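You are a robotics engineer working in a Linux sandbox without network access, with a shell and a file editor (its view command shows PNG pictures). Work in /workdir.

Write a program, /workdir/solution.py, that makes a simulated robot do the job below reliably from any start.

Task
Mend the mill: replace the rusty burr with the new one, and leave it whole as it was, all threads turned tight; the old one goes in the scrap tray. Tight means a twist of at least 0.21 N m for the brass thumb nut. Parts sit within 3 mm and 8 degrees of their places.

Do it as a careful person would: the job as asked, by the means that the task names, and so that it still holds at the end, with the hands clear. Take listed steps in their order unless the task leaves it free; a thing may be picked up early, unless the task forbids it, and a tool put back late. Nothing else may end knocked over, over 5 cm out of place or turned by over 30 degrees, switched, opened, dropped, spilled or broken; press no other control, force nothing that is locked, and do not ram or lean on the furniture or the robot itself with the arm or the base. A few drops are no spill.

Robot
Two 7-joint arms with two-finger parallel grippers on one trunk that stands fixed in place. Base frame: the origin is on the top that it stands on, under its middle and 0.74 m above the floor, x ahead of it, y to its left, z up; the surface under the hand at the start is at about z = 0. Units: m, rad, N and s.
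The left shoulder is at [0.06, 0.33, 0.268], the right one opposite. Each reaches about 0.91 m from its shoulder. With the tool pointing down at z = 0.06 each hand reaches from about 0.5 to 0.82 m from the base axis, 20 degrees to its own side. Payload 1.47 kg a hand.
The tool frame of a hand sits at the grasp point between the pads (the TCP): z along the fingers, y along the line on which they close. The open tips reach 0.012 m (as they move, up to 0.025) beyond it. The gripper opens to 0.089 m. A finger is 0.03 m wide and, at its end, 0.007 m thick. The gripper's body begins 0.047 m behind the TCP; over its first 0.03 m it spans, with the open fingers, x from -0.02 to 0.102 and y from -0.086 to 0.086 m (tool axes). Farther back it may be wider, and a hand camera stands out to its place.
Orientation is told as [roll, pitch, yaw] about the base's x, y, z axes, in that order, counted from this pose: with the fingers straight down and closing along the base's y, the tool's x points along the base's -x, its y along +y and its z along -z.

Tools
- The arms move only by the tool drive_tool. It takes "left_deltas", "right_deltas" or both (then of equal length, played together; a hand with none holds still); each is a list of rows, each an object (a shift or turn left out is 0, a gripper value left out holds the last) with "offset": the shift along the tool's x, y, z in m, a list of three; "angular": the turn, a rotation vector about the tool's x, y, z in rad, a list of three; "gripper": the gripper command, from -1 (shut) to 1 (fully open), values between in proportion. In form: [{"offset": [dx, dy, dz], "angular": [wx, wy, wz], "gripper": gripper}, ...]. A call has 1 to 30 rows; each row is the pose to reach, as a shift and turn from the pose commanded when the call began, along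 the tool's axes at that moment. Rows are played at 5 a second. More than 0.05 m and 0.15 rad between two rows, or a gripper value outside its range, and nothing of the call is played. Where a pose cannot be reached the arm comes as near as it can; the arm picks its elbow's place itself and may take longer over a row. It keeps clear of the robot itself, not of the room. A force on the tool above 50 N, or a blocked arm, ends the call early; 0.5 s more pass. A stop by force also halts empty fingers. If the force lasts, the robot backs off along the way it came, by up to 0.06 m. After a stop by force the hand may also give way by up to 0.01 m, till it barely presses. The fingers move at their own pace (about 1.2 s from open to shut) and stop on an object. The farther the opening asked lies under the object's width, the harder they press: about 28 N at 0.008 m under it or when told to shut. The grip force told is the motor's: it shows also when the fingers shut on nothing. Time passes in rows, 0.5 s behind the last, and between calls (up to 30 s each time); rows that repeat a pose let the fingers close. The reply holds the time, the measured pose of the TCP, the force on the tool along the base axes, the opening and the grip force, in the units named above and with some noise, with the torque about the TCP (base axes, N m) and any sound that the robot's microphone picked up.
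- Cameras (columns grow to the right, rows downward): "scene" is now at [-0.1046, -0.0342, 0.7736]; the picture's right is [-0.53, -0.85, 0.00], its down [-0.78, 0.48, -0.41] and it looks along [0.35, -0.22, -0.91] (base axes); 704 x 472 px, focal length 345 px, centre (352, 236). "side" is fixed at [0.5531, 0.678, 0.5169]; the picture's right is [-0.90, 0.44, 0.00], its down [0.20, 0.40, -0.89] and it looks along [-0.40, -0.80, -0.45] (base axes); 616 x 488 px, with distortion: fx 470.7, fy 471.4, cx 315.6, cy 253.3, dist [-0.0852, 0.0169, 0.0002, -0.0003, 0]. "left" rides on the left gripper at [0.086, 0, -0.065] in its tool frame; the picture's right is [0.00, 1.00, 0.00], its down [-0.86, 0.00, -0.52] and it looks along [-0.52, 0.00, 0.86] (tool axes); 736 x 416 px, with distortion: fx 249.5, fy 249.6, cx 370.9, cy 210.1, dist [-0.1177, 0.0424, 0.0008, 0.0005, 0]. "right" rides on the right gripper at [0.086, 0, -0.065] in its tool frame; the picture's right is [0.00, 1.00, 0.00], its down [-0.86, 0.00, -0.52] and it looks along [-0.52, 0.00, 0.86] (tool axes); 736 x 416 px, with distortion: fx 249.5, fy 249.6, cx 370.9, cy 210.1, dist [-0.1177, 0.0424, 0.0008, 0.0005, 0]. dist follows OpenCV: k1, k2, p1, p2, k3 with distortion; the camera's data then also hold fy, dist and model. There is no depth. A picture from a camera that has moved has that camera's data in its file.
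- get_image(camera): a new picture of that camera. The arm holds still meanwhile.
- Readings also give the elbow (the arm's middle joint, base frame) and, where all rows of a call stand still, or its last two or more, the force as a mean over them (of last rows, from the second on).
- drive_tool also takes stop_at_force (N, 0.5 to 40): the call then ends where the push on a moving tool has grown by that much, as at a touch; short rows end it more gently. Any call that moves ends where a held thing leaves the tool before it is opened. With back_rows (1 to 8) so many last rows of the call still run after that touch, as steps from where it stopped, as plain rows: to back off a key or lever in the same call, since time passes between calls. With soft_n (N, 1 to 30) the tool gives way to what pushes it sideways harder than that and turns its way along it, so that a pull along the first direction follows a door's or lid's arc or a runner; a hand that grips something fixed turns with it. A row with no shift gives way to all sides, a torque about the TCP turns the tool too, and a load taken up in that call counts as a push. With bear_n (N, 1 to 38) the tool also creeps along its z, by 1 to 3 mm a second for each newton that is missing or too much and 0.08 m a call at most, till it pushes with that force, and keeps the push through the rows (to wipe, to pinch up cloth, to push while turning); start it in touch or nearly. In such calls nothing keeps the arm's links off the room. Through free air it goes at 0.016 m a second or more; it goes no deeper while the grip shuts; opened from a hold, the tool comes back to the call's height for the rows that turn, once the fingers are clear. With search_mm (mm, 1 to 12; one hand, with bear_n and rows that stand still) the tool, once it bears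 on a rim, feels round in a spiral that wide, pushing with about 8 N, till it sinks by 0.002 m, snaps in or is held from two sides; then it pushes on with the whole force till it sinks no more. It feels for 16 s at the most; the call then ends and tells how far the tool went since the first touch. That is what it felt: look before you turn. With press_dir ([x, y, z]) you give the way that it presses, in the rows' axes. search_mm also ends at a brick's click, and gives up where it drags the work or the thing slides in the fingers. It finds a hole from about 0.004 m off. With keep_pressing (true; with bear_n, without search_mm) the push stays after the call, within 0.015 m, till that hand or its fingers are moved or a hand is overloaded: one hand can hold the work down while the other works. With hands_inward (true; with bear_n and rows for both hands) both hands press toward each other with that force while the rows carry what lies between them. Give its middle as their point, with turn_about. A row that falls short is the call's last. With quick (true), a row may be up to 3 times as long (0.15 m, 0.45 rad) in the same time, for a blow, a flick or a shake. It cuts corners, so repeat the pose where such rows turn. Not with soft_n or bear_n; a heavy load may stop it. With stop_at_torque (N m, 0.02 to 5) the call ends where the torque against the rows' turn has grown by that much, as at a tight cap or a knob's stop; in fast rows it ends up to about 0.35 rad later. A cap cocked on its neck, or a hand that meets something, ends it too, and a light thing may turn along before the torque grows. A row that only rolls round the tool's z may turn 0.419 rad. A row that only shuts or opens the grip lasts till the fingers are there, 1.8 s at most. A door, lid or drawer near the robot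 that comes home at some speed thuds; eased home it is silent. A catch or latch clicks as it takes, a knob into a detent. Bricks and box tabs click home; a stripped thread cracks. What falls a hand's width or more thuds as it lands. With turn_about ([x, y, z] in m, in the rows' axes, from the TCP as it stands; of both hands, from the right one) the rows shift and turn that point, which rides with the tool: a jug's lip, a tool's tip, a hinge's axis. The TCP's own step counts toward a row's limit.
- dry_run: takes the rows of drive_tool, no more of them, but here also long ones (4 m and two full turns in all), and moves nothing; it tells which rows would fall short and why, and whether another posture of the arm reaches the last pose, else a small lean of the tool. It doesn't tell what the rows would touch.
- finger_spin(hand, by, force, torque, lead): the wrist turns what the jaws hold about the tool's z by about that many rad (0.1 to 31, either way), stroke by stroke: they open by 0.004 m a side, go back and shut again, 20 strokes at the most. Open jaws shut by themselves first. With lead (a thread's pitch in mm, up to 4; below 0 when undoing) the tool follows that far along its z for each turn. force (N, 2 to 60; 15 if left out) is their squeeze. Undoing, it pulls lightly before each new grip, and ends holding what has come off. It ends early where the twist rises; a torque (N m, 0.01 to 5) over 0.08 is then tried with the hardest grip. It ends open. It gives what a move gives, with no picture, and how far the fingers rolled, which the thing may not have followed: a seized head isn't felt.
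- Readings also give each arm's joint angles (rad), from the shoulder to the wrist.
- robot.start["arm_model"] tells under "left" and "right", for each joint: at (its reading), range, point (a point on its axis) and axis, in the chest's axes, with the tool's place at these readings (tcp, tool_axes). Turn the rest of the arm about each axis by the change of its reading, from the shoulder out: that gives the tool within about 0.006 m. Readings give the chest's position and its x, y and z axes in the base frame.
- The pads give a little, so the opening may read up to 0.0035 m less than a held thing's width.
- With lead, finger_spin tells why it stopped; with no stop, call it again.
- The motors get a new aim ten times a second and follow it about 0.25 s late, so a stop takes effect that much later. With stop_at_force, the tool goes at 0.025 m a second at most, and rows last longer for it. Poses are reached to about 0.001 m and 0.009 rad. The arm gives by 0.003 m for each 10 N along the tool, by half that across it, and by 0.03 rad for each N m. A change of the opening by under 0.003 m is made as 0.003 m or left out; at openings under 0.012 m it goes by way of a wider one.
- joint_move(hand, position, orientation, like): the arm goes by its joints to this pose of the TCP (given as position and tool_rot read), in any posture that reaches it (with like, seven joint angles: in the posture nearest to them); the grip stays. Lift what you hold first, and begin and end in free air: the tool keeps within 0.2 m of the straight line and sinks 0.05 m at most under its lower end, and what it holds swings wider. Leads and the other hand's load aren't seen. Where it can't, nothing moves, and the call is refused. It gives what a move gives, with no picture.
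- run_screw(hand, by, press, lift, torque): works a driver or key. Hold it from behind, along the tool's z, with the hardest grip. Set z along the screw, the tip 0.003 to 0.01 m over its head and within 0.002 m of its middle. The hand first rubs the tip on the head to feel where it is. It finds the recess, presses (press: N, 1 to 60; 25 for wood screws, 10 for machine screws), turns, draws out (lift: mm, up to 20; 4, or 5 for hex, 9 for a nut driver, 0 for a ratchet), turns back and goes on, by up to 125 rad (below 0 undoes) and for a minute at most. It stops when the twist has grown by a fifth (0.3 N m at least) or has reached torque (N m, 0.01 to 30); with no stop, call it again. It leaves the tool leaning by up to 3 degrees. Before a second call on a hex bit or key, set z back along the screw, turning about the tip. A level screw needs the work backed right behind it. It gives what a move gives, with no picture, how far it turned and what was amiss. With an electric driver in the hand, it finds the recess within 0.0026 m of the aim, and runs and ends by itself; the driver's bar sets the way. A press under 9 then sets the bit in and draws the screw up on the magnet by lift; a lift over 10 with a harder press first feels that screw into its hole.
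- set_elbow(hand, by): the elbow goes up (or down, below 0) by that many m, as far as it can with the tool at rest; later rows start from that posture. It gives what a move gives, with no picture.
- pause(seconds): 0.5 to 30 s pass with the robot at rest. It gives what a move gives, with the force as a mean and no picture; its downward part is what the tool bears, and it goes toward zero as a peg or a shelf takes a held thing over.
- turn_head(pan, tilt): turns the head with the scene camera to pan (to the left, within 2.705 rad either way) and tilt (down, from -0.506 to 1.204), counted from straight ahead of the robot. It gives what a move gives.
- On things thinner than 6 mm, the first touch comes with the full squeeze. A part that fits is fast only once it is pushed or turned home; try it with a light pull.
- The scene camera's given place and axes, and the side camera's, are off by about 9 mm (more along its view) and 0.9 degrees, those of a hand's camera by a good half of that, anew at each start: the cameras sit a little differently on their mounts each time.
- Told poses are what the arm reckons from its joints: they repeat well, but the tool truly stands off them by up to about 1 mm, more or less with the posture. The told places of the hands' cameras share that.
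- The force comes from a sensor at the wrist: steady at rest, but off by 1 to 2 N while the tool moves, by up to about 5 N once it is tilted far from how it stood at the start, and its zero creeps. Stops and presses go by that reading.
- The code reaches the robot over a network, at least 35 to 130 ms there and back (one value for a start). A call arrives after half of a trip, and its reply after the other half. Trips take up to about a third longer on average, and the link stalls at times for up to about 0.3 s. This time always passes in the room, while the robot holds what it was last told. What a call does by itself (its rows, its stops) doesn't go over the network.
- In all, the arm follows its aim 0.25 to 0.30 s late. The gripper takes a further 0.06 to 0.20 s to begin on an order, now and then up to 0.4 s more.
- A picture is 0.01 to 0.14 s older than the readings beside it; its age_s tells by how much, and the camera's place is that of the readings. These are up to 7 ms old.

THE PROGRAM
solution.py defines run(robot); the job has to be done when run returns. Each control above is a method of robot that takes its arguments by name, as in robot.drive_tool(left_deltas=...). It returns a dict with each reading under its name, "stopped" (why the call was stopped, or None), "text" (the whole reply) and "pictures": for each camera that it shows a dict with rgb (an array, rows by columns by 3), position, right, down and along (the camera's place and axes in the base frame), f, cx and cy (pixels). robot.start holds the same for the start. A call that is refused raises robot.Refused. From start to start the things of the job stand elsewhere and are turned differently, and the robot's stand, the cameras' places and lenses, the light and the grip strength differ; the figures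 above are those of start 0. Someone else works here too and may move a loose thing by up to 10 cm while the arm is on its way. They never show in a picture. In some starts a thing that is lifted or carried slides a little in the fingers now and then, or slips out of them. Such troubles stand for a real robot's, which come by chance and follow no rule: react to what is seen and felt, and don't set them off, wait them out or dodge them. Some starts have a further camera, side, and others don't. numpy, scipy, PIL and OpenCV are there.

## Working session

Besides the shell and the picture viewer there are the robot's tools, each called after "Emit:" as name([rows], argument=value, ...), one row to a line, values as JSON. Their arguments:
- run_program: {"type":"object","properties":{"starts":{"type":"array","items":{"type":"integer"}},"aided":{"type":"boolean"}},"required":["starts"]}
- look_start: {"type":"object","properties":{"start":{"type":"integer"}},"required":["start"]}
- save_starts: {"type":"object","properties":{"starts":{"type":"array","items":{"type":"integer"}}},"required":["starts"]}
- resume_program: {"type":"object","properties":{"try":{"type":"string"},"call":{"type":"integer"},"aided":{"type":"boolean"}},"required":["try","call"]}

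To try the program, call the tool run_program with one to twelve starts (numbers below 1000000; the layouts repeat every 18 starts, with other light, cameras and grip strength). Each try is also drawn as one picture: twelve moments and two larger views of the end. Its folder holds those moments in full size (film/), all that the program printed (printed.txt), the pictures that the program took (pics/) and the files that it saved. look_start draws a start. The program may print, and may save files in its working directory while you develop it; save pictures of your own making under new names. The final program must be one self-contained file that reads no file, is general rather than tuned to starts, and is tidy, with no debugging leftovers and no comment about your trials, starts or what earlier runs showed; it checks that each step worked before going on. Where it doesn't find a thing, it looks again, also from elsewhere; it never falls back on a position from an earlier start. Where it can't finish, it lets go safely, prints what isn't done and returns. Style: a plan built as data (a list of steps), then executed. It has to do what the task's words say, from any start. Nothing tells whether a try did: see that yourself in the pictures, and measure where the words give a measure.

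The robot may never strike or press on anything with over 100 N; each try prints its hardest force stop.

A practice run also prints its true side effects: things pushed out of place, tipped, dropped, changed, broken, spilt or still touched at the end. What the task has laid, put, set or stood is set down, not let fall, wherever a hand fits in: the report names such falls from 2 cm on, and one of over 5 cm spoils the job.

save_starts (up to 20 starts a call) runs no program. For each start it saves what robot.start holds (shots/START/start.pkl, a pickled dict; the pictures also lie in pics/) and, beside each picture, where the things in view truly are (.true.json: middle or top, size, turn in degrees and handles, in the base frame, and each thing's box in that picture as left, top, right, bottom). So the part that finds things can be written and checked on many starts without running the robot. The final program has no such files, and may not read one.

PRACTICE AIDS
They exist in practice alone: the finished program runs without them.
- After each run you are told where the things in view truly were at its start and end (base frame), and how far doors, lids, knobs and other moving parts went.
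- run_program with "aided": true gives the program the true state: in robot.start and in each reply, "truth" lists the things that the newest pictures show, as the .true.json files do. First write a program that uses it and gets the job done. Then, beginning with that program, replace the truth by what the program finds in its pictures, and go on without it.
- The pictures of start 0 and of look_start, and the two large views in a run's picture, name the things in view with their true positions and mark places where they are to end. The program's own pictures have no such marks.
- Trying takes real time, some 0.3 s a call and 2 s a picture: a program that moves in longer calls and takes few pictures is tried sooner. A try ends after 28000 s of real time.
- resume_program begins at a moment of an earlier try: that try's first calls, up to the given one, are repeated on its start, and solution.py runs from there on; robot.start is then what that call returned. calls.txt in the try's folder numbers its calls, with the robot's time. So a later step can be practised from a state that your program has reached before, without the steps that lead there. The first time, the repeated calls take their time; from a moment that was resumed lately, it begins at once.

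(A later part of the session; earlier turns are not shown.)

```bash
cd /workdir; cat src/d_arm.py; cat src/e_scene.py
```

```text
# ------------------------------------------------------------------ moving an arm

SHOULDERS = {"left": np.array([0.06, 0.33, 0.0]), "right": np.array([0.06, -0.33, 0.0])}
SHOULDER = SHOULDERS["right"]
WIDE_OPEN = 0.089


class Setback(Exception):
    """Something did not go as planned; the step can be taken up again."""


def to_polar(tool, shoulder=SHOULDER):
    """Radius, azimuth, height, twist and lean of a tool; at twist 0 its camera is on the far side."""
    azimuth, lean = bearing(tool.p - shoulder), between(-UP, tool.R[:, 2])
    twist = wrap(bearing(turn(-lean) @ tool.R[:, 0]) - azimuth)
    return np.array([gap(tool.p, shoulder), azimuth, tool.p[2], twist, *(turn(-azimuth * UP) @ lean)[:2]])


def from_polar(radius, azimuth, z, twist, lean_x=0.0, lean_y=0.0, shoulder=SHOULDER):
    R = turn(azimuth * UP) @ turn([lean_x, lean_y, 0]) @ turn((twist + math.pi) * UP) @ FINGERS_DOWN
    return Pose(shoulder + radius * level(azimuth) + z * UP, R)


def plumb(x, y, z, twist):
    return from_polar(gap((x, y), SHOULDER), bearing(np.array([x, y]) - SHOULDER[:2]), z, twist)


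def straight(start, goal, step=0.04, angle_step=0.14):
    distance, angle = apart(start, goal)
    count, by = max(1, math.ceil(distance / step), math.ceil(angle / angle_step)), rotvec(start.R.T @ goal.R)
    return [Pose(start.p + (goal.p - start.p) * k / count, start.R @ turn(by * k / count)) for k in range(1, count + 1)]


class Arm:
    """One arm: where its tool is, where it was last told to be, and the ways of moving it."""

    def __init__(self, robot, hand):
        self.robot, self.hand, self.shoulder = robot, hand, SHOULDERS[hand]
        self.hold = None        # the width of what it carries
        self.note(robot.start)
        self.aim = self.tool

    def note(self, reply):
        R = Rotation.from_euler("xyz", reply[self.hand + "_tool_rot"]).as_matrix() @ FINGERS_DOWN
        self.tool = Pose(reply[self.hand + "_position"], R)
        self.opening = reply[self.hand + "_width"]
        self.joints = reply[self.hand + "_joint angles"]
        wrist = self.joints[6] * (1 if self.hand == "left" else -1)
        self.twist = wrist + wrap(to_polar(self.tool, self.shoulder)[3] - wrist)

    def rows(self, poses):
        steps = [self.aim.inverse() @ pose for pose in poses]
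        return [{"offset": step.p.tolist(), "angular": rotvec(step.R).tolist()} for step in steps]

    def drive(self, rows, **options):
        """Plays rows; tells whether they ended short of the last one."""
        step = Pose(rows[-1].get("offset", (0, 0, 0)), turn(rows[-1].get("angular", (0, 0, 0))))
        reply = self.robot.drive_tool(**{self.hand + "_deltas": rows}, **options)
        self.note(reply)
        self.aim = self.aim @ step
        distance, angle = apart(self.tool, self.aim)
        short = bool(reply["stopped"]) or distance > 0.005 + 0.015 * np.linalg.norm(step.p) or angle > 0.06
        if short or "bear_n" in options:
            self.aim = self.tool
        elif distance > 0.002 and not options:
            self.aim = Pose(self.tool.p, self.aim.R)
        if self.hold and (abs(self.opening - self.hold) > 0.004 or "left the tool" in (reply["stopped"] or "")):
            raise Setback("the part slipped in the fingers")
        return short

    def follow(self, poses, **options):
        """Goes through the poses, in calls of at most 30 rows and under half a turn; tells whether it was stopped."""
        while poses:
            count = 1
            while count < min(30, len(poses)) and apart(self.aim, poses[count])[1] < 2.9:
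                count += 1
            if self.drive(self.rows(poses[:count]), **options):
                return True
            poses = poses[count:]
        return False

    def glide(self, poses):
        if self.follow(poses):
            raise Setback(f"the {self.hand} hand did not get where it should")

    def line(self, goal):
        self.glide(straight(self.aim, goal))

    def touch(self, goal, force, step=0.003):
        """Moves gently toward the goal; tells whether it met something."""
        return self.follow(straight(self.aim, goal, step), stop_at_force=force)

    def arc(self, goal, height, inset=0.0):
        """Poses round the shoulder from above the hand to above the goal, at least this high, drawn in by inset."""
        start, end = to_polar(self.aim, self.shoulder), to_polar(goal, self.shoulder)
        start[3] = self.twist + wrap(start[3] - self.twist)
        start[2], end[2] = max(start[2], height), max(end[2], height)
        by = end - start
        length = math.hypot(abs(by[0]) + math.pi * inset, by[2], by[1] * max(start[0], end[0]))
        angle = abs(by[1] + by[3]) + math.hypot(*by[4:]) + abs(by[1]) * max(math.hypot(*start[4:]), math.hypot(*end[4:]))
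        shares = np.linspace(0, 1, 1 + max(1, math.ceil(length / 0.04), math.ceil(angle / 0.13)))
        path = start + np.outer(shares, by)
        path[:, 0] -= inset * np.sin(math.pi * shares)
        return [from_polar(*place, self.shoulder) for place in path]

    def travel(self, arc, goal):
        """Rises to the arc, follows it and sinks to the goal."""
        if arc[0].p[2] > self.aim.p[2] + 0.002:
            self.line(arc[0])
        self.glide(arc[1:])
        if arc[-1].p[2] > goal.p[2] + 0.0005:
            self.line(goal)

    def reaches(self, poses):
        poses = poses[::-1][::math.ceil(len(poses) / 30)][::-1]
        return "every row is in reach" in self.robot.dry_run(**{self.hand + "_deltas": self.rows(poses)})["text"]

    def straighten(self, goal):
        """Goes by the joints to a plumb pose, with the elbow up and in line."""
        _, azimuth, _, twist, *_ = to_polar(goal, self.shoulder)
        side = 1 if self.hand == "left" else -1
        orientation = Rotation.from_matrix(goal.R @ FINGERS_DOWN).as_euler("xyz").tolist()
        self.note(self.robot.joint_move(hand=self.hand, position=goal.p.tolist(), orientation=orientation,
                                        like=[-side * azimuth, -0.4, 0, 2.2, 0, 1.4, side * twist]))
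        self.aim = goal if apart(self.tool, goal)[0] < 0.003 else self.tool

    def set_jaws(self, opening):
        self.hold, rows = None, [{"gripper": min(1.0, opening / WIDE_OPEN * 2 - 1)}]
        if self.drive(rows):
            self.drive(rows)

    def roll(self, by, step=0.4, rise=0.0, **options):
        """Turns the tool about itself, anticlockwise as seen from behind; tells whether it was stopped."""
        count = max(1, math.ceil(abs(by) / step))
        for done in range(0, count, 30):
            shares = np.arange(1, min(30, count - done) + 1) / count
            if self.drive([{"offset": [0, 0, -rise * k], "angular": [0, 0, -by * k]} for k in shares], **options):
                return True
        return False


# ------------------------------------------------------------------ what is where, and where the hand fits

UPRIGHT = 0.15          # a thing tilted less than this stands
CLEAR_OF_ALL = 0.29     # nothing else on the table is taller
JAW_PLAY = 0.018        # how much wider than a part the jaws open


def clearance(points, bodies):
    """The least distance of the points from the table and the bodies, as far as that is small."""
    least = points[:, 2].min() - 0.001
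    for shape, pose in bodies:
        local = pose.to_local(points)
        near = local[np.linalg.norm(local - shape.middle, axis=1) < shape.radius + 0.04]
        least = min(least, shape.distance(near).min()) if len(near) else least
    return least


def approach(grasp):
    """The poses on the way to a grasp; backwards, they are the way from it."""
    return [grasp.raised(0.04).advanced(-0.08), grasp.raised(0.04), grasp]


def strain(tool):
    """How awkward a tool pose is for the arm."""
    twist, wrist = abs(to_polar(tool)[3]), gap(tool.advanced(-0.25).p, SHOULDER)
    return 0.05 * twist + 2 * max(0, twist - 2.6) + 25 * max(0, 0.21 - wrist, wrist - 0.68)


class Scene:
    """The poses of the things as last seen, and the one that the hand holds."""

    def __init__(self):
        self.where = {}
        self.table = None
        self.held = None        # the thing, and its pose in the tool frame
        self.in_hand = None

    def bodies(self, *but):
        bodies = [(thing.shape, pose) for thing, pose in self.where.items() if thing not in but]
        return bodies + ([(SPINDLE, self.where[MILL])] if MILL in self.where and MILL not in but else [])

    def move_mill(self, pose):
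        """Takes a new pose of the mill, and of the parts that sit on it."""
        old = self.where[MILL]
        pose = pose.turned((wrap(pose.yaw - old.yaw, MILL.period) + old.yaw - pose.yaw) * UP)
        for thing in [thing for thing in self.where if thing is MILL or self.on_spindle(thing)]:
            self.where[thing] = pose @ old.inverse() @ self.where[thing]

    def on_spindle(self, thing):
        pose = self.where[thing]
        return gap(pose.p, self.where[MILL].p) < 0.006 and pose.tilt < 2 * UPRIGHT

    def in_tray(self, thing):
        middle = self.where[thing].to_world(thing.shape.middle)
        return bool((abs(self.where[TRAY].to_local(middle)) < (0.05, 0.04, 0.04)).all())

    def on_table(self, thing):
        """Whether a thing rests on the bare table, out of the way."""
        corners = self.where[thing].to_world(thing.shape.corners)
        return corners[:, 2].min() < 0.003 and clearance(corners + 0.02 * UP, self.bodies(thing)) > 0.008

    def hand(self, tool, opening):
        """Points of the hand and of what it holds."""
        points = [finger_points(round(opening, 3)), WRIST]
        return tool.to_world(np.vstack(points + ([self.in_hand.to_world(self.held.shape.corners)] if self.held else [])))

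    def room(self, points):
        """How far the points keep from things that are not known, such as the leaflet."""
        low = points[points[:, 2] < CLEAR_OF_ALL]
        return 0.1 if not len(low) else self.table.room(low).min() if self.table else 0.0

    def is_clear(self, tool, opening):
        points = self.hand(tool, opening)
        return clearance(points, self.bodies()) > 0.03 and self.room(points) > 0.005

    def crowding(self, tool, opening, others):
        """How close the hand comes to other things at a pose and on the way to it."""
        points = np.vstack([pose.to_world(WRIST) for pose in approach(tool)]
                           + [tool.raised(0.03).to_world(finger_points(opening))])
        return 15 * max(0, 0.02 - clearance(points, others)) + 10 * max(0, 0.03 - self.room(points))

    @staticmethod
    def closings(grip, pose):
        """The lines on which the fingers can close on a grip."""
        axis = UP if pose.tilt < UPRIGHT else pose.R[:, 2]
        if grip.across:
            first, turns = pose.R @ grip.across, (0, math.pi)
        else:
            first, turns = pose.R[:, 0] if pose.tilt < UPRIGHT else np.cross(UP, axis), np.arange(24) * math.pi / 12
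        lines = [turn(angle * axis) @ unit(first - (first @ axis) * axis) for angle in turns]
        return [line for line in lines if abs(line[2]) < 0.4]

    def grasps(self, thing, goal=None):
        """Tool poses and grips by which to take a thing, best first: plumb if it stands, else leaning to right it."""
        pose, others, found = self.where[thing], self.bodies(thing), []
        near = [body for body in self.bodies() if gap(body[1].p, pose.p) < 0.2]
        for grip in thing.grips:
            wide, shut = grip.width + JAW_PLAY, grip.width + 0.002
            fingers = np.vstack([finger_points(wide), finger_points(shut)])
            for line, lean in itertools.product(self.closings(grip, pose), np.arange(-6, 7) * 0.15):
                z = turn(lean * line) @ unit(line * line[2] - UP)
                tool = Pose(pose.to_world(grip.middle), np.column_stack([np.cross(line, z), line, z]))
                tool = tool.advanced(grip.bite - tip_reach(shut))
                cost = strain(tool) + self.grasp_cost(thing, grip, tool, lean, goal)
                found.append((cost, tool, grip, fingers))
        ranked = []
        for cost, tool, grip, fingers in sorted(found, key=lambda entry: entry[0])[:120]:
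            backs = [tool.advanced(-back) for back in np.arange(0, grip.bite, 0.002)]
            costs = [0.1 * k + 300 * max(0, 0.0005 - clearance(back.to_world(fingers), near)) for k, back in enumerate(backs)]
            tool = backs[np.argmin(costs)]
            ranked.append((cost + min(costs) + self.crowding(tool, grip.width + JAW_PLAY, others), tool, grip))
        return [entry[1:] for entry in sorted(ranked, key=lambda entry: entry[0])]

    def grasp_cost(self, thing, grip, tool, lean, goal):
        """What a grasp leaves to be done before the thing can be carried upright to its goal."""
        pose = self.where[thing]
        axis = tool.R.T @ pose.R[:, 2]
        cost = 0.7 * ((grip is thing.grips[0]) == (pose.tilt > 1.0)) + abs(tool.R[2, 1])
        if pose.tilt < UPRIGHT:
            later = strain(goal @ pose.inverse() @ tool) if goal else 0
            return cost + later + (0.8 + abs(lean) if lean else 0)
        slant = math.acos(np.clip(-axis[2], -1, 1))
        return cost + 0.3 * slant + 0.3 * lean ** 2 + 1.5 * max(0, slant - (1.1 if axis[0] > 0 else 0.55))

    def free_spots(self, near):
        """A few places on the table with much room round them, within easy reach."""
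        places = table_places(0.012, 0.02)
        places = places[abs(np.linalg.norm(places - SHOULDER, axis=1) - 0.41) < 0.12]
        room = np.min([self.table.room(places)] + [shape.distance(pose.to_local(places))
                                                   for shape, pose in self.bodies()], axis=0)
        score, spots = np.minimum(room, 0.15) - 0.05 * np.linalg.norm(places - near, axis=1), []
        for _ in range(4):
            spots.append(places[score.argmax()] * (1, 1, 0))
            score[np.linalg.norm(places - spots[-1], axis=1) < 0.08] = -1
        return spots

    def placings(self, spots, opening):
        """Tool poses that set the held thing down on one of the spots, best first: upright if it can be."""
        thing, others, found = self.held, self.bodies(), []
        righting = between(self.in_hand.R[:, 2], -UP)
        slant, wide = np.linalg.norm(righting), round(opening + JAW_PLAY, 3)
        rests = [(0, 0), (0.18, 0.3), (0.36, 0.6)] + [(thing.lying + more, 2 + abs(more)) for more in np.arange(-2, 3) * 0.15]
        for (rest, cost), (rank, spot), twist in itertools.product(rests, enumerate(spots), np.arange(-7, 8) * 0.37):
            if rest > slant + UPRIGHT or abs(slant - rest) > 1.2:
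                continue
            tool = plumb(*spot, twist) @ Pose(R=turn(unit(righting) * (slant - rest)))
            part = tool @ self.in_hand
            tool = tool.shifted((spot - part.to_world(thing.shape.middle)) * (1, 1, 0))
            tool = tool.raised(spot[2] - part.to_world(thing.shape.corners)[:, 2].min())
            fall = max(0, spot[2] + 0.001 - self.hand(tool, opening)[:, 2].min())
            if fall < 0.014:
                outward = level(bearing(spot - SHOULDER))
                cost += 0.1 * rank + 40 * fall + 0.3 * (slant - rest) ** 2 + strain(tool)
                cost += 0.4 * max(0, tool.R[:, 2] @ outward) - 0.3 * part.R[:, 2] @ outward
                found.append((cost + 0.1 * abs(abs(twist) - 1.5) * (thing is CRANK), tool.raised(fall)))
        ranked = [(cost + 3 * self.crowding(tool, wide, others), tool)
                  for cost, tool in sorted(found, key=lambda entry: entry[0])[:150]]
        return [tool for _, tool in sorted(ranked, key=lambda entry: entry[0])]
```

```bash
cd /workdir; cat src/f_job.py; cat dev/hooks.py dev/mk.sh dev/off.py dev/show.py
```

```text
# ------------------------------------------------------------------ the job

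SURVEY = [(0.40, -0.25, -0.2), (0.36, -0.5, 0.0), (0.36, 0.05, -0.6)]      # x, y and twist of the survey's views
WIDER_SURVEY = [(0.25, 0.16, 1.0), (0.52, -0.2, 2.4), (0.5, -0.5, -2.0), (0.2, -0.55, -0.8)]
SURVEY_HEIGHT = 0.38
SEEN, SURE = 0.3, 0.5   # how well a fit has to be borne out: where the thing is expected, and anywhere
STROKE = 5.4            # how far the wrist turns the nut at a time
TIGHT = 0.33            # N m


class Job:
    def __init__(self, robot):
        self.robot, self.arm, self.camera, self.scene = robot, Arm(robot, "right"), Camera(), Scene()
        self.lost = {}          # where each missing thing was last known to be

    # ---- moving

    def route(self, goal):
        """The lowest arc to the goal that is clear of everything."""
        for height in np.arange(0.1, 0.34, 0.02):
            arc = self.arm.arc(goal, height)
            if all(self.scene.is_clear(pose, self.arm.opening) for pose in arc[::2] + arc[-1:]):
                break
        return arc

    def go(self, goal):
        self.arm.travel(self.route(goal), goal)

    def first_in_reach(self, tools):
        """The index of the first of these tool poses that the arm can get to."""
        for k, tool in enumerate(tools[:40]):
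            way = approach(tool)
            arc = self.arm.arc(way[0], 0.24)
            if self.arm.reaches(arc[::3] + arc[-1:] + way):
                return k
        self.straighten()
        raise Setback("the arm cannot get there")

    def straighten(self):
        radius, azimuth, *_ = to_polar(self.arm.tool)
        goal = from_polar(np.clip(radius, 0.32, 0.55), azimuth, 0.33, 0.0)
        self.go(goal)
        self.arm.straighten(goal)

    # ---- seeing

    def view(self):
        picture = self.robot.get_image(camera="right")["pictures"]["right"]
        return View(self.camera, picture, self.arm.tool, self.arm.opening)

    def views_from(self, tools):
        views = []
        for tool in tools:
            arc = self.route(tool)
            if self.arm.reaches(arc):
                self.arm.travel(arc, tool)
                views.append(self.view())
        return views

    def sweep(self, places):
        return self.views_from([plumb(x, y, SURVEY_HEIGHT, twist) for x, y, twist in places])

    def look_round(self, point):
        """Views of a point from three sides, from as low as is safe."""
        radius, azimuth = gap(point, SHOULDER), bearing(point - SHOULDER)
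        twists = (-0.8, 0, 0.8) if radius < 0.27 else (-1.6, 0, 1.6)
        for height in np.arange(point[2] + 0.11, 0.36, 0.02):
            tools = [from_polar(np.clip(radius, 0.25, 0.64), azimuth, height, twist) for twist in twists]
            if all(self.scene.is_clear(tool, self.arm.opening) for tool in tools):
                break
        return self.views_from(tools if self.arm.twist < 0 else tools[::-1])

    def candidates(self, thing, views):
        """Places where the views suggest that the thing may be."""
        scene, (_, middle, radius) = self.scene, thing.mark
        places = table_places(0.016 if thing.grips else middle[2], 0.005)
        places = places[scene.table.room(places) > -0.03 - radius]
        if thing.grips:
            steps = np.arange(-18, 19) * 0.005
            places = np.vstack([places, grid(steps, steps, np.arange(0.095, 0.19, 0.01)) + scene.where[MILL].p])
        for shape, pose in scene.bodies(thing):
            places = places[shape.distance(pose.to_local(places)) > 0.004]
        return sightings(views, thing, places, scene.bodies(thing), 4)

    def identify(self, thing, views):
        """Checks the candidates in the views, from close by if need be; returns the thing's pose or None."""
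        others = self.scene.bodies(thing)
        for place in self.candidates(thing, views):
            nearest = sorted(views, key=lambda view: np.linalg.norm(view.eye.p - place))[:4]
            pose, credit = recognise(nearest, thing, place, others)
            if credit < SURE:
                close = self.look_round(place)
                pose, credit = recognise(close, thing, place, others) if close else (None, 0)
            if credit > SEEN + 0.05:
                return pose
        return None

    def search(self, thing, near=None, views=()):
        """Looks for a thing: in the given views, round where it was last, then all over the table."""
        rounds = [lambda: views, lambda: self.look_round(near) if near is not None else (),
                  lambda: self.sweep(SURVEY), lambda: self.sweep(WIDER_SURVEY)]
        for look in rounds:
            if (seen := look()) and (pose := self.identify(thing, seen)):
                return pose
        raise Setback(f"the {thing.name} is not to be seen")

    def find(self, thing):
        if thing not in self.scene.where:
            self.scene.where[thing] = self.search(thing, self.lost.get(thing))
        return self.scene.where[thing]

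    def confirm(self, thing, view=None):
        """Measures a thing anew where it should be; if it is not there, forgets it."""
        scene, view = self.scene, view or self.view()
        pose, others = scene.where[thing], scene.bodies(thing)
        others += scene.held.body(view.tool @ scene.in_hand) if scene.held else []
        if thing.grips and scene.on_spindle(thing):
            found, credit = track([view], thing, pose, ON_SPINDLE, others, pose.R)
        else:
            found, credit = track([view], thing, pose, ON_TABLE, others)
        if credit < (SEEN if pose.p[2] < 0.05 else SEEN / 2):
            if thing is not MILL:
                self.lost[thing] = scene.where.pop(thing).p
            raise Setback(f"the {thing.name} is not where it was")
        if thing is MILL:
            scene.move_mill(found)
        else:
            scene.where[thing] = found
        return scene.where[thing]

    def check_hold(self, view):
        """Measures how the part sits in the fingers; tells whether that worked."""
        scene = self.scene
        pose, credit = track([view], scene.held, view.tool @ scene.in_hand, IN_HAND, (), view.tool.R)
        if credit > SEEN:
            scene.in_hand = view.tool.inverse() @ pose
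        return credit > SEEN

    # ---- handling

    def grasp(self, thing, goal=None):
        """Closes the fingers on a thing, following it by sight on the way down."""
        scene, arm = self.scene, self.arm
        planned = self.find(thing)
        grasps = scene.grasps(thing, goal)
        tool, grip = grasps[self.first_in_reach([tool for tool, _ in grasps])]
        arm.set_jaws(grip.width + JAW_PLAY)
        self.go(approach(tool)[0])
        for stage in (1, 2, 2):
            pose = self.confirm(thing)
            tool = tool.shifted(pose.to_world(grip.middle) - planned.to_world(grip.middle))
            if grip.across:
                tool = tool.turned(wrap(pose.yaw - planned.yaw) * UP, pose.to_world(grip.middle))
            planned = pose
            if arm.touch(approach(tool)[stage], 6, 0.005) and apart(arm.tool, tool)[0] > 0.005:
                self.lost[thing] = scene.where.pop(thing).p
                raise Setback(f"the fingers met something on the way to the {thing.name}")
        arm.set_jaws(0)
        if not -0.004 < arm.opening - grip.width < 0.003:
            self.lost[thing] = scene.where.pop(thing).p
            raise Setback(f"the fingers did not close on the {thing.name} as they should")

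    def pick(self, thing, goal=None):
        scene, arm = self.scene, self.arm
        self.grasp(thing, goal)
        in_hand, start = arm.tool.inverse() @ scene.where[thing], arm.aim
        rise = SPINDLE_TOP + 0.01 - scene.where[thing].p[2] if scene.on_spindle(thing) else 0.04
        if thing is NUT and scene.on_spindle(NUT):
            self.undo_thread()
            start = arm.aim
        del scene.where[thing]
        scene.held, scene.in_hand, arm.hold = thing, in_hand, arm.opening
        if arm.touch(start.raised(rise), 12, 0.005):
            raise Setback(f"the {thing.name} is caught")
        if start.R[2, 2] > -0.99:
            arm.line(arm.aim.advanced(-0.08))

    def release(self):
        """Opens the fingers and draws the hand back."""
        scene, arm = self.scene, self.arm
        scene.where[scene.held], scene.held = arm.tool @ scene.in_hand, None
        arm.set_jaws(arm.opening + JAW_PLAY)
        arm.follow([pose for a, b in itertools.pairwise(approach(arm.aim)[::-1]) for pose in straight(a, b, 0.02)])

    def set_down(self, spots):
        """Sets the held thing down, upright if it can be, and sees where it has come to rest."""
        scene, arm, thing = self.scene, self.arm, self.scene.held
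        self.check_hold(self.view())
        tools = scene.placings(spots, arm.opening)
        tool = tools[self.first_in_reach(tools)]
        self.go(approach(tool)[0])
        arm.line(tool.raised(0.03))
        if not arm.touch(tool.raised(-0.015), 3):
            raise Setback(f"the {thing.name} did not touch down")
        self.release()
        pose, floor = scene.where[thing], spots[0][2]
        if pose.tilt < 0.6:
            scene.where[thing] = pose.turned(between(pose.R[:, 2], UP)).at_height(floor)
        try:
            self.confirm(thing)
        except Setback:
            self.find(thing)
        if tool.R[2, 2] > -0.95:
            self.straighten()

    def take_upright(self, thing, goal=None):
        """Gets a thing into the hand so that it hangs upright from a plumb tool, by its first grip."""
        scene = self.scene
        for _ in range(5):
            if not scene.held:
                self.pick(thing, goal)
            pivot = scene.in_hand.to_world(thing.pivot)
            if math.pi - scene.in_hand.tilt < UPRIGHT and math.hypot(*pivot[:2]) < 0.01 and pivot[2] < 0.027:
                return
            self.set_down(scene.free_spots(self.arm.tool.p))
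        raise Setback(f"the {thing.name} will not stand upright")

    # ---- the thread

    def regrip(self, twist, height):
        """Takes the nut anew, with the wrist wound to this twist."""
        arm, (x, y, _) = self.arm, self.scene.where[MILL].p
        arm.set_jaws(0.04)
        arm.roll(twist - arm.twist)
        arm.line(plumb(x, y, height, arm.twist))
        arm.set_jaws(0)
        if abs(arm.opening - NUT.grips[0].width) > 0.003:
            self.lost[NUT] = self.scene.where.pop(NUT).p
            raise Setback("the thumb nut is not between the fingers")

    def is_caught(self):
        """Whether the thread holds the nut against a light pull."""
        start = self.arm.aim
        caught = self.arm.touch(start.raised(0.005), 4, 0.002)
        if caught:
            self.arm.line(start)
        return caught

    def undo_thread(self):
        arm, rise, height = self.arm, PITCH * STROKE / (2 * math.pi), self.arm.aim.p[2]
        for stroke in range(14):
            if not self.is_caught():
                return
            self.regrip(-STROKE / 2, height + stroke * rise)
            slowly = 0 if stroke else 0.2
            if slowly:
                arm.roll(slowly, 0.02)
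            arm.roll(STROKE - slowly, rise=rise)
        raise Setback("the thumb nut does not come off")

    # ---- the steps of the plan

    def park_left_arm(self):
        left = Arm(self.robot, "left")
        radius, azimuth, _, twist, *_ = to_polar(left.tool, left.shoulder)
        goal = from_polar(0.3, 0.62, 0.44, twist, shoulder=left.shoulder)
        left.travel(left.arc(goal, 0.44), goal)

    def survey(self):
        """Finds the mill, sets the camera's mount right on it, and finds the tray and the new burr."""
        self.scene = scene = Scene()
        arm = self.arm
        arm.line(arm.aim.at_height(max(arm.aim.p[2], SURVEY_HEIGHT)))
        arm.straighten(plumb(*SURVEY[0][:2], SURVEY_HEIGHT, SURVEY[0][2]))
        views = self.sweep(SURVEY + (WIDER_SURVEY if self.camera.mount else []))
        mill = spot_mill(views)
        if mill is None:
            raise Setback("the mill is not to be seen")
        arm.set_jaws(0.05)
        for height, twist in ((0.31, 2.0), (0.24, 0.0), (0.205, -2.0)):
            goal = plumb(*mill.p[:2], height, twist)
            arm.travel(arm.arc(goal, height), goal)
            views.append(self.view())
            mill = centre_on_nut(views, mill)
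            if views[-1].patch("brass", mill.to_world((SEAT[NUT] + 0.011) * UP), 0.016) is None:
                raise Setback("the thumb nut is not to be seen")
        mill, quality = fit(views, whole_mill(mill), mill, ON_TABLE, (), (10, 8, 6, 4, 3, 3, 2, 1.5), calibrate=True)
        if quality < 0.45:
            raise Setback("the mill is not seen clearly")
        scene.where = {MILL: mill} | {part: mill.raised(SEAT[part]) for part in (OLD_BURR, CRANK, NUT)}
        scene.table = Table(views, scene.bodies())
        for thing in (TRAY, NEW_BURR):
            scene.where[thing] = self.search(thing, views=views)
        scene.table = Table(views, scene.bodies())

    def lay_aside(self, thing):
        scene = self.scene
        if not scene.held:
            self.find(thing)
            if scene.on_table(thing):
                return
            self.pick(thing)
        self.set_down(scene.free_spots(self.arm.tool.p))
        if not scene.on_table(thing):
            raise Setback(f"the {thing.name} is not on the table")

    def scrap(self, thing):
        scene = self.scene
        self.take_upright(thing)
        self.go(plumb(*self.find(TRAY).p[:2], 0.18, 0.0))
        self.set_down([self.confirm(TRAY).p + TRAY_FLOOR * UP])
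        if not scene.in_tray(thing):
            raise Setback(f"the {thing.name} is not in the tray")

    def hover(self, thing, goals):
        """Carries the part to just above the spindle, lined up with the handiest of its poses on the mill."""
        scene, arm = self.scene, self.arm
        above = SPINDLE_TOP + 0.012
        goal = min(goals, key=lambda goal: strain(scene.where[MILL] @ goal @ scene.in_hand.inverse()))
        self.go(scene.where[MILL] @ goal.at_height(above) @ scene.in_hand.inverse())
        view = self.view()
        if not self.check_hold(view):
            self.set_down(scene.free_spots(arm.tool.p))
            raise Setback(f"the {thing.name} does not sit well in the fingers")
        tool = self.confirm(MILL, view) @ goal @ scene.in_hand.inverse()
        arm.line(tool.raised(above - goal.p[2]))
        return tool

    def lower(self, tool, tolerance):
        """Lowers the part till it bears; feels for the hole if it stays too high. Tells whether it is down."""
        arm = self.arm
        for feel in (True, True, False):
            arm.touch(Pose(np.append(arm.aim.p[:2], tool.p[2] - 0.005), arm.aim.R), 4)
            if arm.tool.p[2] < tool.p[2] + tolerance:
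                return True
            if feel:
                arm.drive([{}] * 3, bear_n=5, search_mm=3)
        return False

    def seat_burr(self, burr):
        scene = self.scene
        self.take_upright(burr)
        tool = self.hover(burr, [standing(0, 0, SEAT[burr], k * burr.period) for k in range(6)])
        if not self.lower(tool, 0.004):
            raise Setback(f"the {burr.name} does not go down the spindle")
        self.release()
        self.arm.line(self.arm.aim.at_height(0.2))
        self.check_seat(burr)

    def seat_crank(self):
        scene, arm = self.scene, self.arm
        self.take_upright(CRANK, scene.where[MILL].raised(SEAT[CRANK]))
        offset = wrap(scene.where[NEW_BURR].yaw - scene.where[MILL].yaw, NEW_BURR.period)
        tool = self.hover(CRANK, [standing(0, 0, SEAT[CRANK], offset)])
        if not self.lower(tool, 0.004):
            raise Setback("the crank does not go onto the burr")
        if abs(offset) > 0.02:
            arm.follow(straight(arm.aim, arm.aim.turned(-offset * UP, scene.where[MILL].p), angle_step=0.03), stop_at_torque=0.3)
        self.release()
        self.check_seat(CRANK)

    def check_seat(self, part):
        pose = self.confirm(part)
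        if not self.scene.on_spindle(part) or abs(pose.p[2] - SEAT[part]) > 0.003:
            raise Setback(f"the {part.name} is not in its place")

    def screw_on(self):
        """Starts the nut on the thread and runs it down till it meets the crank."""
        scene, arm = self.scene, self.arm
        self.take_upright(NUT)
        mill = scene.where[MILL]
        wound = (mill.inverse() @ plumb(*mill.p, STROKE / 2) @ scene.in_hand).yaw
        tool = self.hover(NUT, [standing(0, 0, SPINDLE_TOP, wound)])
        if not self.lower(tool, 0.002):
            raise Setback("the thumb nut does not go onto the spindle")
        arm.drive([{}] * 5, bear_n=3)
        axis = scene.where[MILL].p
        for _ in range(2):
            arm.follow([arm.aim.turned(-k * STROKE / 40 * UP, axis) for k in range(1, 21)], bear_n=3)
        if not self.is_caught():
            raise Setback("the thread does not take the thumb nut")
        scene.where[NUT], scene.held = arm.tool @ scene.in_hand, None
        drop, height = PITCH * STROKE / (2 * math.pi), scene.where[NUT].p[2] + 0.027
        for stroke in range(10):
            self.regrip(STROKE / 2, max(height - stroke * drop, SEAT[NUT] + 0.027))
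            if arm.roll(-STROKE, 0.4 if stroke < 4 else 0.12, -drop, stop_at_torque=0.1):
                break
        arm.set_jaws(0.05)
        arm.line(arm.aim.at_height(0.21))
        scene.where[NUT] = scene.where[MILL].raised(SEAT[NUT])
        self.check_seat(NUT)

    def tighten(self):
        """Twists the nut till it bears the torque without turning on."""
        arm = self.arm
        self.grasp(NUT)
        for _ in range(8):
            self.regrip(1.0, SEAT[NUT] + 0.027)
            if arm.roll(-0.6, 0.02, stop_at_torque=TIGHT) and arm.twist > 0.85:
                break
        else:
            raise Setback("the thumb nut does not get tight")
        arm.set_jaws(0.05)
        arm.line(arm.aim.at_height(0.22))

    def withdraw(self):
        self.go(plumb(*self.arm.tool.p[:2], SURVEY_HEIGHT, 0.0))

    # ---- when things go wrong

    def recover(self):
        """Finds out whether the part is still in the hand, and gets the hand clear."""
        scene, arm = self.scene, self.arm
        if scene.held:
            arm.set_jaws(0)
            arm.hold = arm.opening if arm.opening > 0.005 else None
            if not arm.hold:
                self.lost[scene.held], scene.held = arm.tool.p * (1, 1, 0), None
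        if not scene.held:
            arm.set_jaws(max(arm.opening + JAW_PLAY, 0.05))
        if not scene.is_clear(arm.tool, arm.opening):
            arm.touch(arm.aim.raised(0.04), 15, 0.005)

    def attempt(self, action, *things):
        """Carries out a step, taking it up again after each setback; tells whether it is done."""
        for number in range(8):
            try:
                if number:
                    self.recover()
                action(self, *things)
                return True
            except (Setback, self.robot.Refused) as setback:
                print(f"setback: {setback}")
        return False

    def let_go(self):
        if self.scene.held:
            self.attempt(Job.lay_aside, self.scene.held)
        self.attempt(Job.withdraw)


PLAN = [
    ("move the left arm out of the way", Job.park_left_arm),
    ("find the mill, the scrap tray and the new burr", Job.survey),
    ("unscrew the thumb nut and lay it aside", Job.lay_aside, NUT),
    ("lift the crank off and lay it aside", Job.lay_aside, CRANK),
    ("put the rusty burr in the scrap tray", Job.scrap, OLD_BURR),
    ("put the new burr on the spindle", Job.seat_burr, NEW_BURR),
    ("put the crank back on", Job.seat_crank),
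    ("screw the thumb nut back on", Job.screw_on),
    ("tighten the thumb nut", Job.tighten),
    ("take the hand away", Job.withdraw),
]


def run(robot):
    job = Job(robot)
    for number, (_, action, *things) in enumerate(PLAN):
        if not job.attempt(action, *things):
            job.let_go()
            print("Not done: " + "; ".join(step[0] for step in PLAN[number:]))
            return
    print("The mill is mended.")


# ================= development hooks (not part of the final program) =================
import pickle, sys, time, traceback
LOG = open('log.txt', 'w'); TRUTH = {}; STATE = dict(n=0, clock=0.0, last=None, fresh={}); _print = print
TN = {NUT: 'brass thumb nut', CRANK: 'mill crank', OLD_BURR: 'rusty burr', NEW_BURR: 'new burr', MILL: 'coffee mill', TRAY: 'scrap tray'}
MID = {NUT: (0, 0, 0.0085), CRANK: (0.038, 0, 0.021), OLD_BURR: (0, 0, 0.0285), NEW_BURR: (0, 0, 0.0285), MILL: (0, 0, 0.083), TRAY: (0, 0, 0.0125)}
def log(*a): _print(f"[{STATE['clock']:.0f}]", *a, file=LOG, flush=True)
def print(*a): log('!!', *a); _print(f"[{STATE['clock']:.0f}]", str(a[0])[:90])
def fm(v, k=1, n=0): return '(' + ','.join(f'{x * k:.{n}f}' for x in v) + ')'
def says(th, ps):
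    t = STATE['fresh'].get(TN[th]); s = f'{th.name} {fm(ps.p, 1000)} y{math.degrees(ps.yaw):.0f} t{math.degrees(ps.tilt):.0f}'
    if t: s += ' err' + fm(np.r_[(ps.to_world(MID[th]) - t['centre']) * 1000, math.degrees(wrap(ps.yaw - math.radians(t['yaw']), th.period)) if th.period else 0, math.degrees(ps.tilt) - t['tilt']], 1, 1)
    return s
class Spy:
    def __init__(s, robot): s.r = robot; s.start = robot.start; s.Refused = robot.Refused; STATE['last'] = robot.start; s.calls = 0
    def __getattr__(s, name):
        def call(**kw):
            s.calls += 1
            r = getattr(s.r, name)(**kw)
            if name == 'get_image':
                STATE['n'] += 1; STATE['fresh'] = {t['name']: t for t in r.get('truth') or []}; tag = sys._getframe(2).f_code.co_name
                pickle.dump(dict(pic=r['pictures']['right'], last={k: v for k, v in STATE['last'].items() if k != 'pictures'}, truth=r.get('truth')), open(f"x_{STATE['n']:03d}_{tag}.pkl", 'wb'))
                log(f"  #{s.calls} pic {STATE['n']} {tag}")
            elif name == 'dry_run':
                if 'every row' not in r['text']: log(f'  #{s.calls} dry', r['text'][:170].replace('\n', ' '))
            else:
                STATE['last'] = r; STATE['clock'] = r['clock']; rows = kw.get('right_deltas') or []
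                f = sys._getframe(1)
                while f.f_code.co_name in ('drive', 'follow'): f = f.f_back
                c = to_polar(Pose(r['right_position'], Rotation.from_euler('xyz', r['right_tool_rot']).as_matrix() @ FINGERS_DOWN))
                log(f"  #{s.calls} {f.f_code.co_name}/{len(rows)} p{fm(r['right_position'], 1000, 1)} tw{c[3]:.2f} ln{fm(c[4:], 1, 2)} F{fm(r['right_force'], 1, 1)} Tz{r['right_torque'][2]} w{r['right_width'] * 1000:.1f} q3={r['right_joint angles'][2]:.1f}", str(r['stopped'] or '').replace('stopped in row', 'S').replace(' (right hand)', '')[:60])
            return r
        return call
def spied(name):
    f = globals()[name]
    def g(views, thing, *a, **k):
        t0 = time.process_time(); pose, credit = f(views, thing, *a, **k); log(f'    {name}', says(thing, pose), f'credit {credit:.2f} {time.process_time() - t0:.1f}s'); return pose, credit
    globals()[name] = g
spied('track'); spied('recognise')
_attempt = Job.attempt
def attempt(self, action, *things):
    log('==', action.__name__, *[t.name for t in things]); ok = _attempt(self, action, *things)
    if action is Job.survey and ok: log('   ', says(MILL, self.scene.where[MILL]), fm(self.camera.mount.p, 1000, 1))
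    pickle.dump(dict(mount=self.camera.mount and (self.camera.mount.p, self.camera.mount.R), table=self.camera.table, where={t.name: (p.p, p.R) for t, p in self.scene.where.items()}, rooms=self.scene.table and self.scene.table.rooms), open(f"state_{action.__name__}.pkl", 'wb'))
    return ok
Job.attempt = attempt
_run = run
def run(robot):
    try: _run(Spy(robot))
    except Exception: log(traceback.format_exc()); _print('EXC', traceback.format_exc()[-300:])
    _print(f"t={STATE['clock']:.0f} pics={STATE['n']} cpu={time.process_time():.0f}")
#!/bin/bash
cd /workdir; cat src/[a-f]_*.py "$@" > solution.py; python3 -m pyflakes solution.py 2>/dev/null | head; python3 -c "import ast;ast.parse(open('solution.py').read())"; wc -l solution.py
import glob, pickle, os, time, sys
for f in sorted(glob.glob('/workdir/src/[a-f]_*.py')): exec(compile(open(f).read(), f, 'exec'))
np.set_printoptions(precision=1, suppress=True, linewidth=200)
TN = {NUT: 'brass thumb nut', CRANK: 'mill crank', OLD_BURR: 'rusty burr', NEW_BURR: 'new burr', MILL: 'coffee mill', TRAY: 'scrap tray'}
def rpyR(r): return Rotation.from_euler('xyz', r).as_matrix() @ FINGERS_DOWN
def load(cam, f):
    d = pickle.load(open(f, 'rb')); s = d['last']
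    v = View(cam, d['pic'], Pose(s['right_position'], rpyR(s['right_tool_rot'])), s['right_width'])
    v.name = f.split('/')[-1][2:-4]; v.truth = {t['name']: t for t in d['truth'] or []}; v.last = s; return v
def files(run, *tags): return [f for t in tags for f in sorted(glob.glob(f'/workdir/runs/{run}/x_*{t}.pkl'))]
def true(v, th):
    t = v.truth.get(TN[th])
    if not t: return None
    R = turn(math.radians(t['yaw']) * UP); return Pose(np.array(t['centre']) - R @ MID[th], R)
MID = {NUT: (0, 0, 0.0085), CRANK: (0.038, 0, 0.021), OLD_BURR: (0, 0, 0.0285), NEW_BURR: (0, 0, 0.0285), MILL: (0, 0, 0.083), TRAY: (0, 0, 0.0125)}
def err(ps, v, th):
    t = v.truth[TN[th]]
    return np.r_[(ps.to_world(MID[th]) - t['centre']) * 1000, math.degrees(wrap(ps.yaw - math.radians(t['yaw']), th.period)) if th.period else 0, math.degrees(ps.tilt) - t['tilt']]
def draw(v, bodies, ctr=None, half=75, sc=2.5, mask=True, txt=''):
    c = v.project(bodies[0][1].to_world(bodies[0][0].middle) if ctr is None else ctr); x0 = int(np.clip(c[0] - half, 0, 736 - 2 * half)); y0 = int(np.clip(c[1] - half, 0, 416 - 2 * half))
    im = 255 * (v.rgb / 255) ** 0.7
    if mask: im[..., 2] += 50 * (1 - v.clear())
    im = cv2.resize(im[y0:y0 + 2 * half, x0:x0 + 2 * half].clip(0, 255).astype(np.uint8), None, fx=sc, fy=sc, interpolation=cv2.INTER_CUBIC)
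    for i, b in enumerate(bodies):
        for u in (v.outline(*b, bodies[:i] + bodies[i + 1:])[1] - (x0, y0) + 0.5) * sc - 0.5: cv2.circle(im, tuple(np.round(u * 8).astype(int).clip(-9999, 99999)), 7, (0, 255, 0), -1, cv2.LINE_AA, 3)
    cv2.putText(im, v.name + ' ' + txt, (4, 14), 0, 0.45, (255, 255, 0)); return im[:, :, ::-1]
def sheet(ims, cols, out='/workdir/v/m.png'):
    ims = list(ims)
    while len(ims) % cols: ims.append(ims[0] * 0)
    cv2.imwrite(out, np.vstack([np.hstack(ims[i:i + cols]) for i in range(0, len(ims), cols)]))
STARTS = [0, 1, 2, 3, 5, 8, 9, 10, 12, 13, 15, 16]
def whole(m): return [(MILL.shape, m), (CRANK.shape, m.raised(0.14)), (NUT.shape, m.raised(0.154))]
def cams():
    out = {}
    for s, (p, R, t, mp, my) in pickle.load(open('/workdir/dev/cams.pkl', 'rb')).items():
        c = Camera(); c.mount = Pose(p, R); c.table = t; out[s] = c, standing(*mp, my)
    return out
BY = {t.name: t for t in TN}
def state(run, step='survey'):
    d = pickle.load(open(f'/workdir/runs/{run}/state_{step}.pkl', 'rb')); c = Camera(); c.mount = Pose(*d['mount']); c.table = d['table']
    return c, {BY[k]: Pose(*v) for k, v in d['where'].items()}, d
def pic(cam, run, n): return load(cam, glob.glob(f'/workdir/runs/{run}/x_{n:03d}_*.pkl')[0])
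import pickle,glob,cv2,sys,numpy as np
run=sys.argv[1]; ims=[]
for n in map(int,sys.argv[2:]):
    f=glob.glob(f'/workdir/runs/{run}/x_{n:03d}_*.pkl')[0]; d=pickle.load(open(f,'rb')); im=d['pic']['rgb'][:,:,::-1].copy(); cv2.putText(im,str(n),(5,20),0,0.7,(0,255,255),2); ims.append(im)
    print(n,[(t['name'][-5:],t.get('centre'),t.get('yaw'),t.get('tilt')) for t in d['truth'] or [] if t['name'] in('brass thumb nut','mill crank','rusty burr','new burr')])
if len(ims)%2: ims.append(ims[0]*0)
cv2.imwrite('/workdir/v/m.png',np.vstack([np.hstack(ims[i:i+2]) for i in range(0,len(ims),2)]))
```

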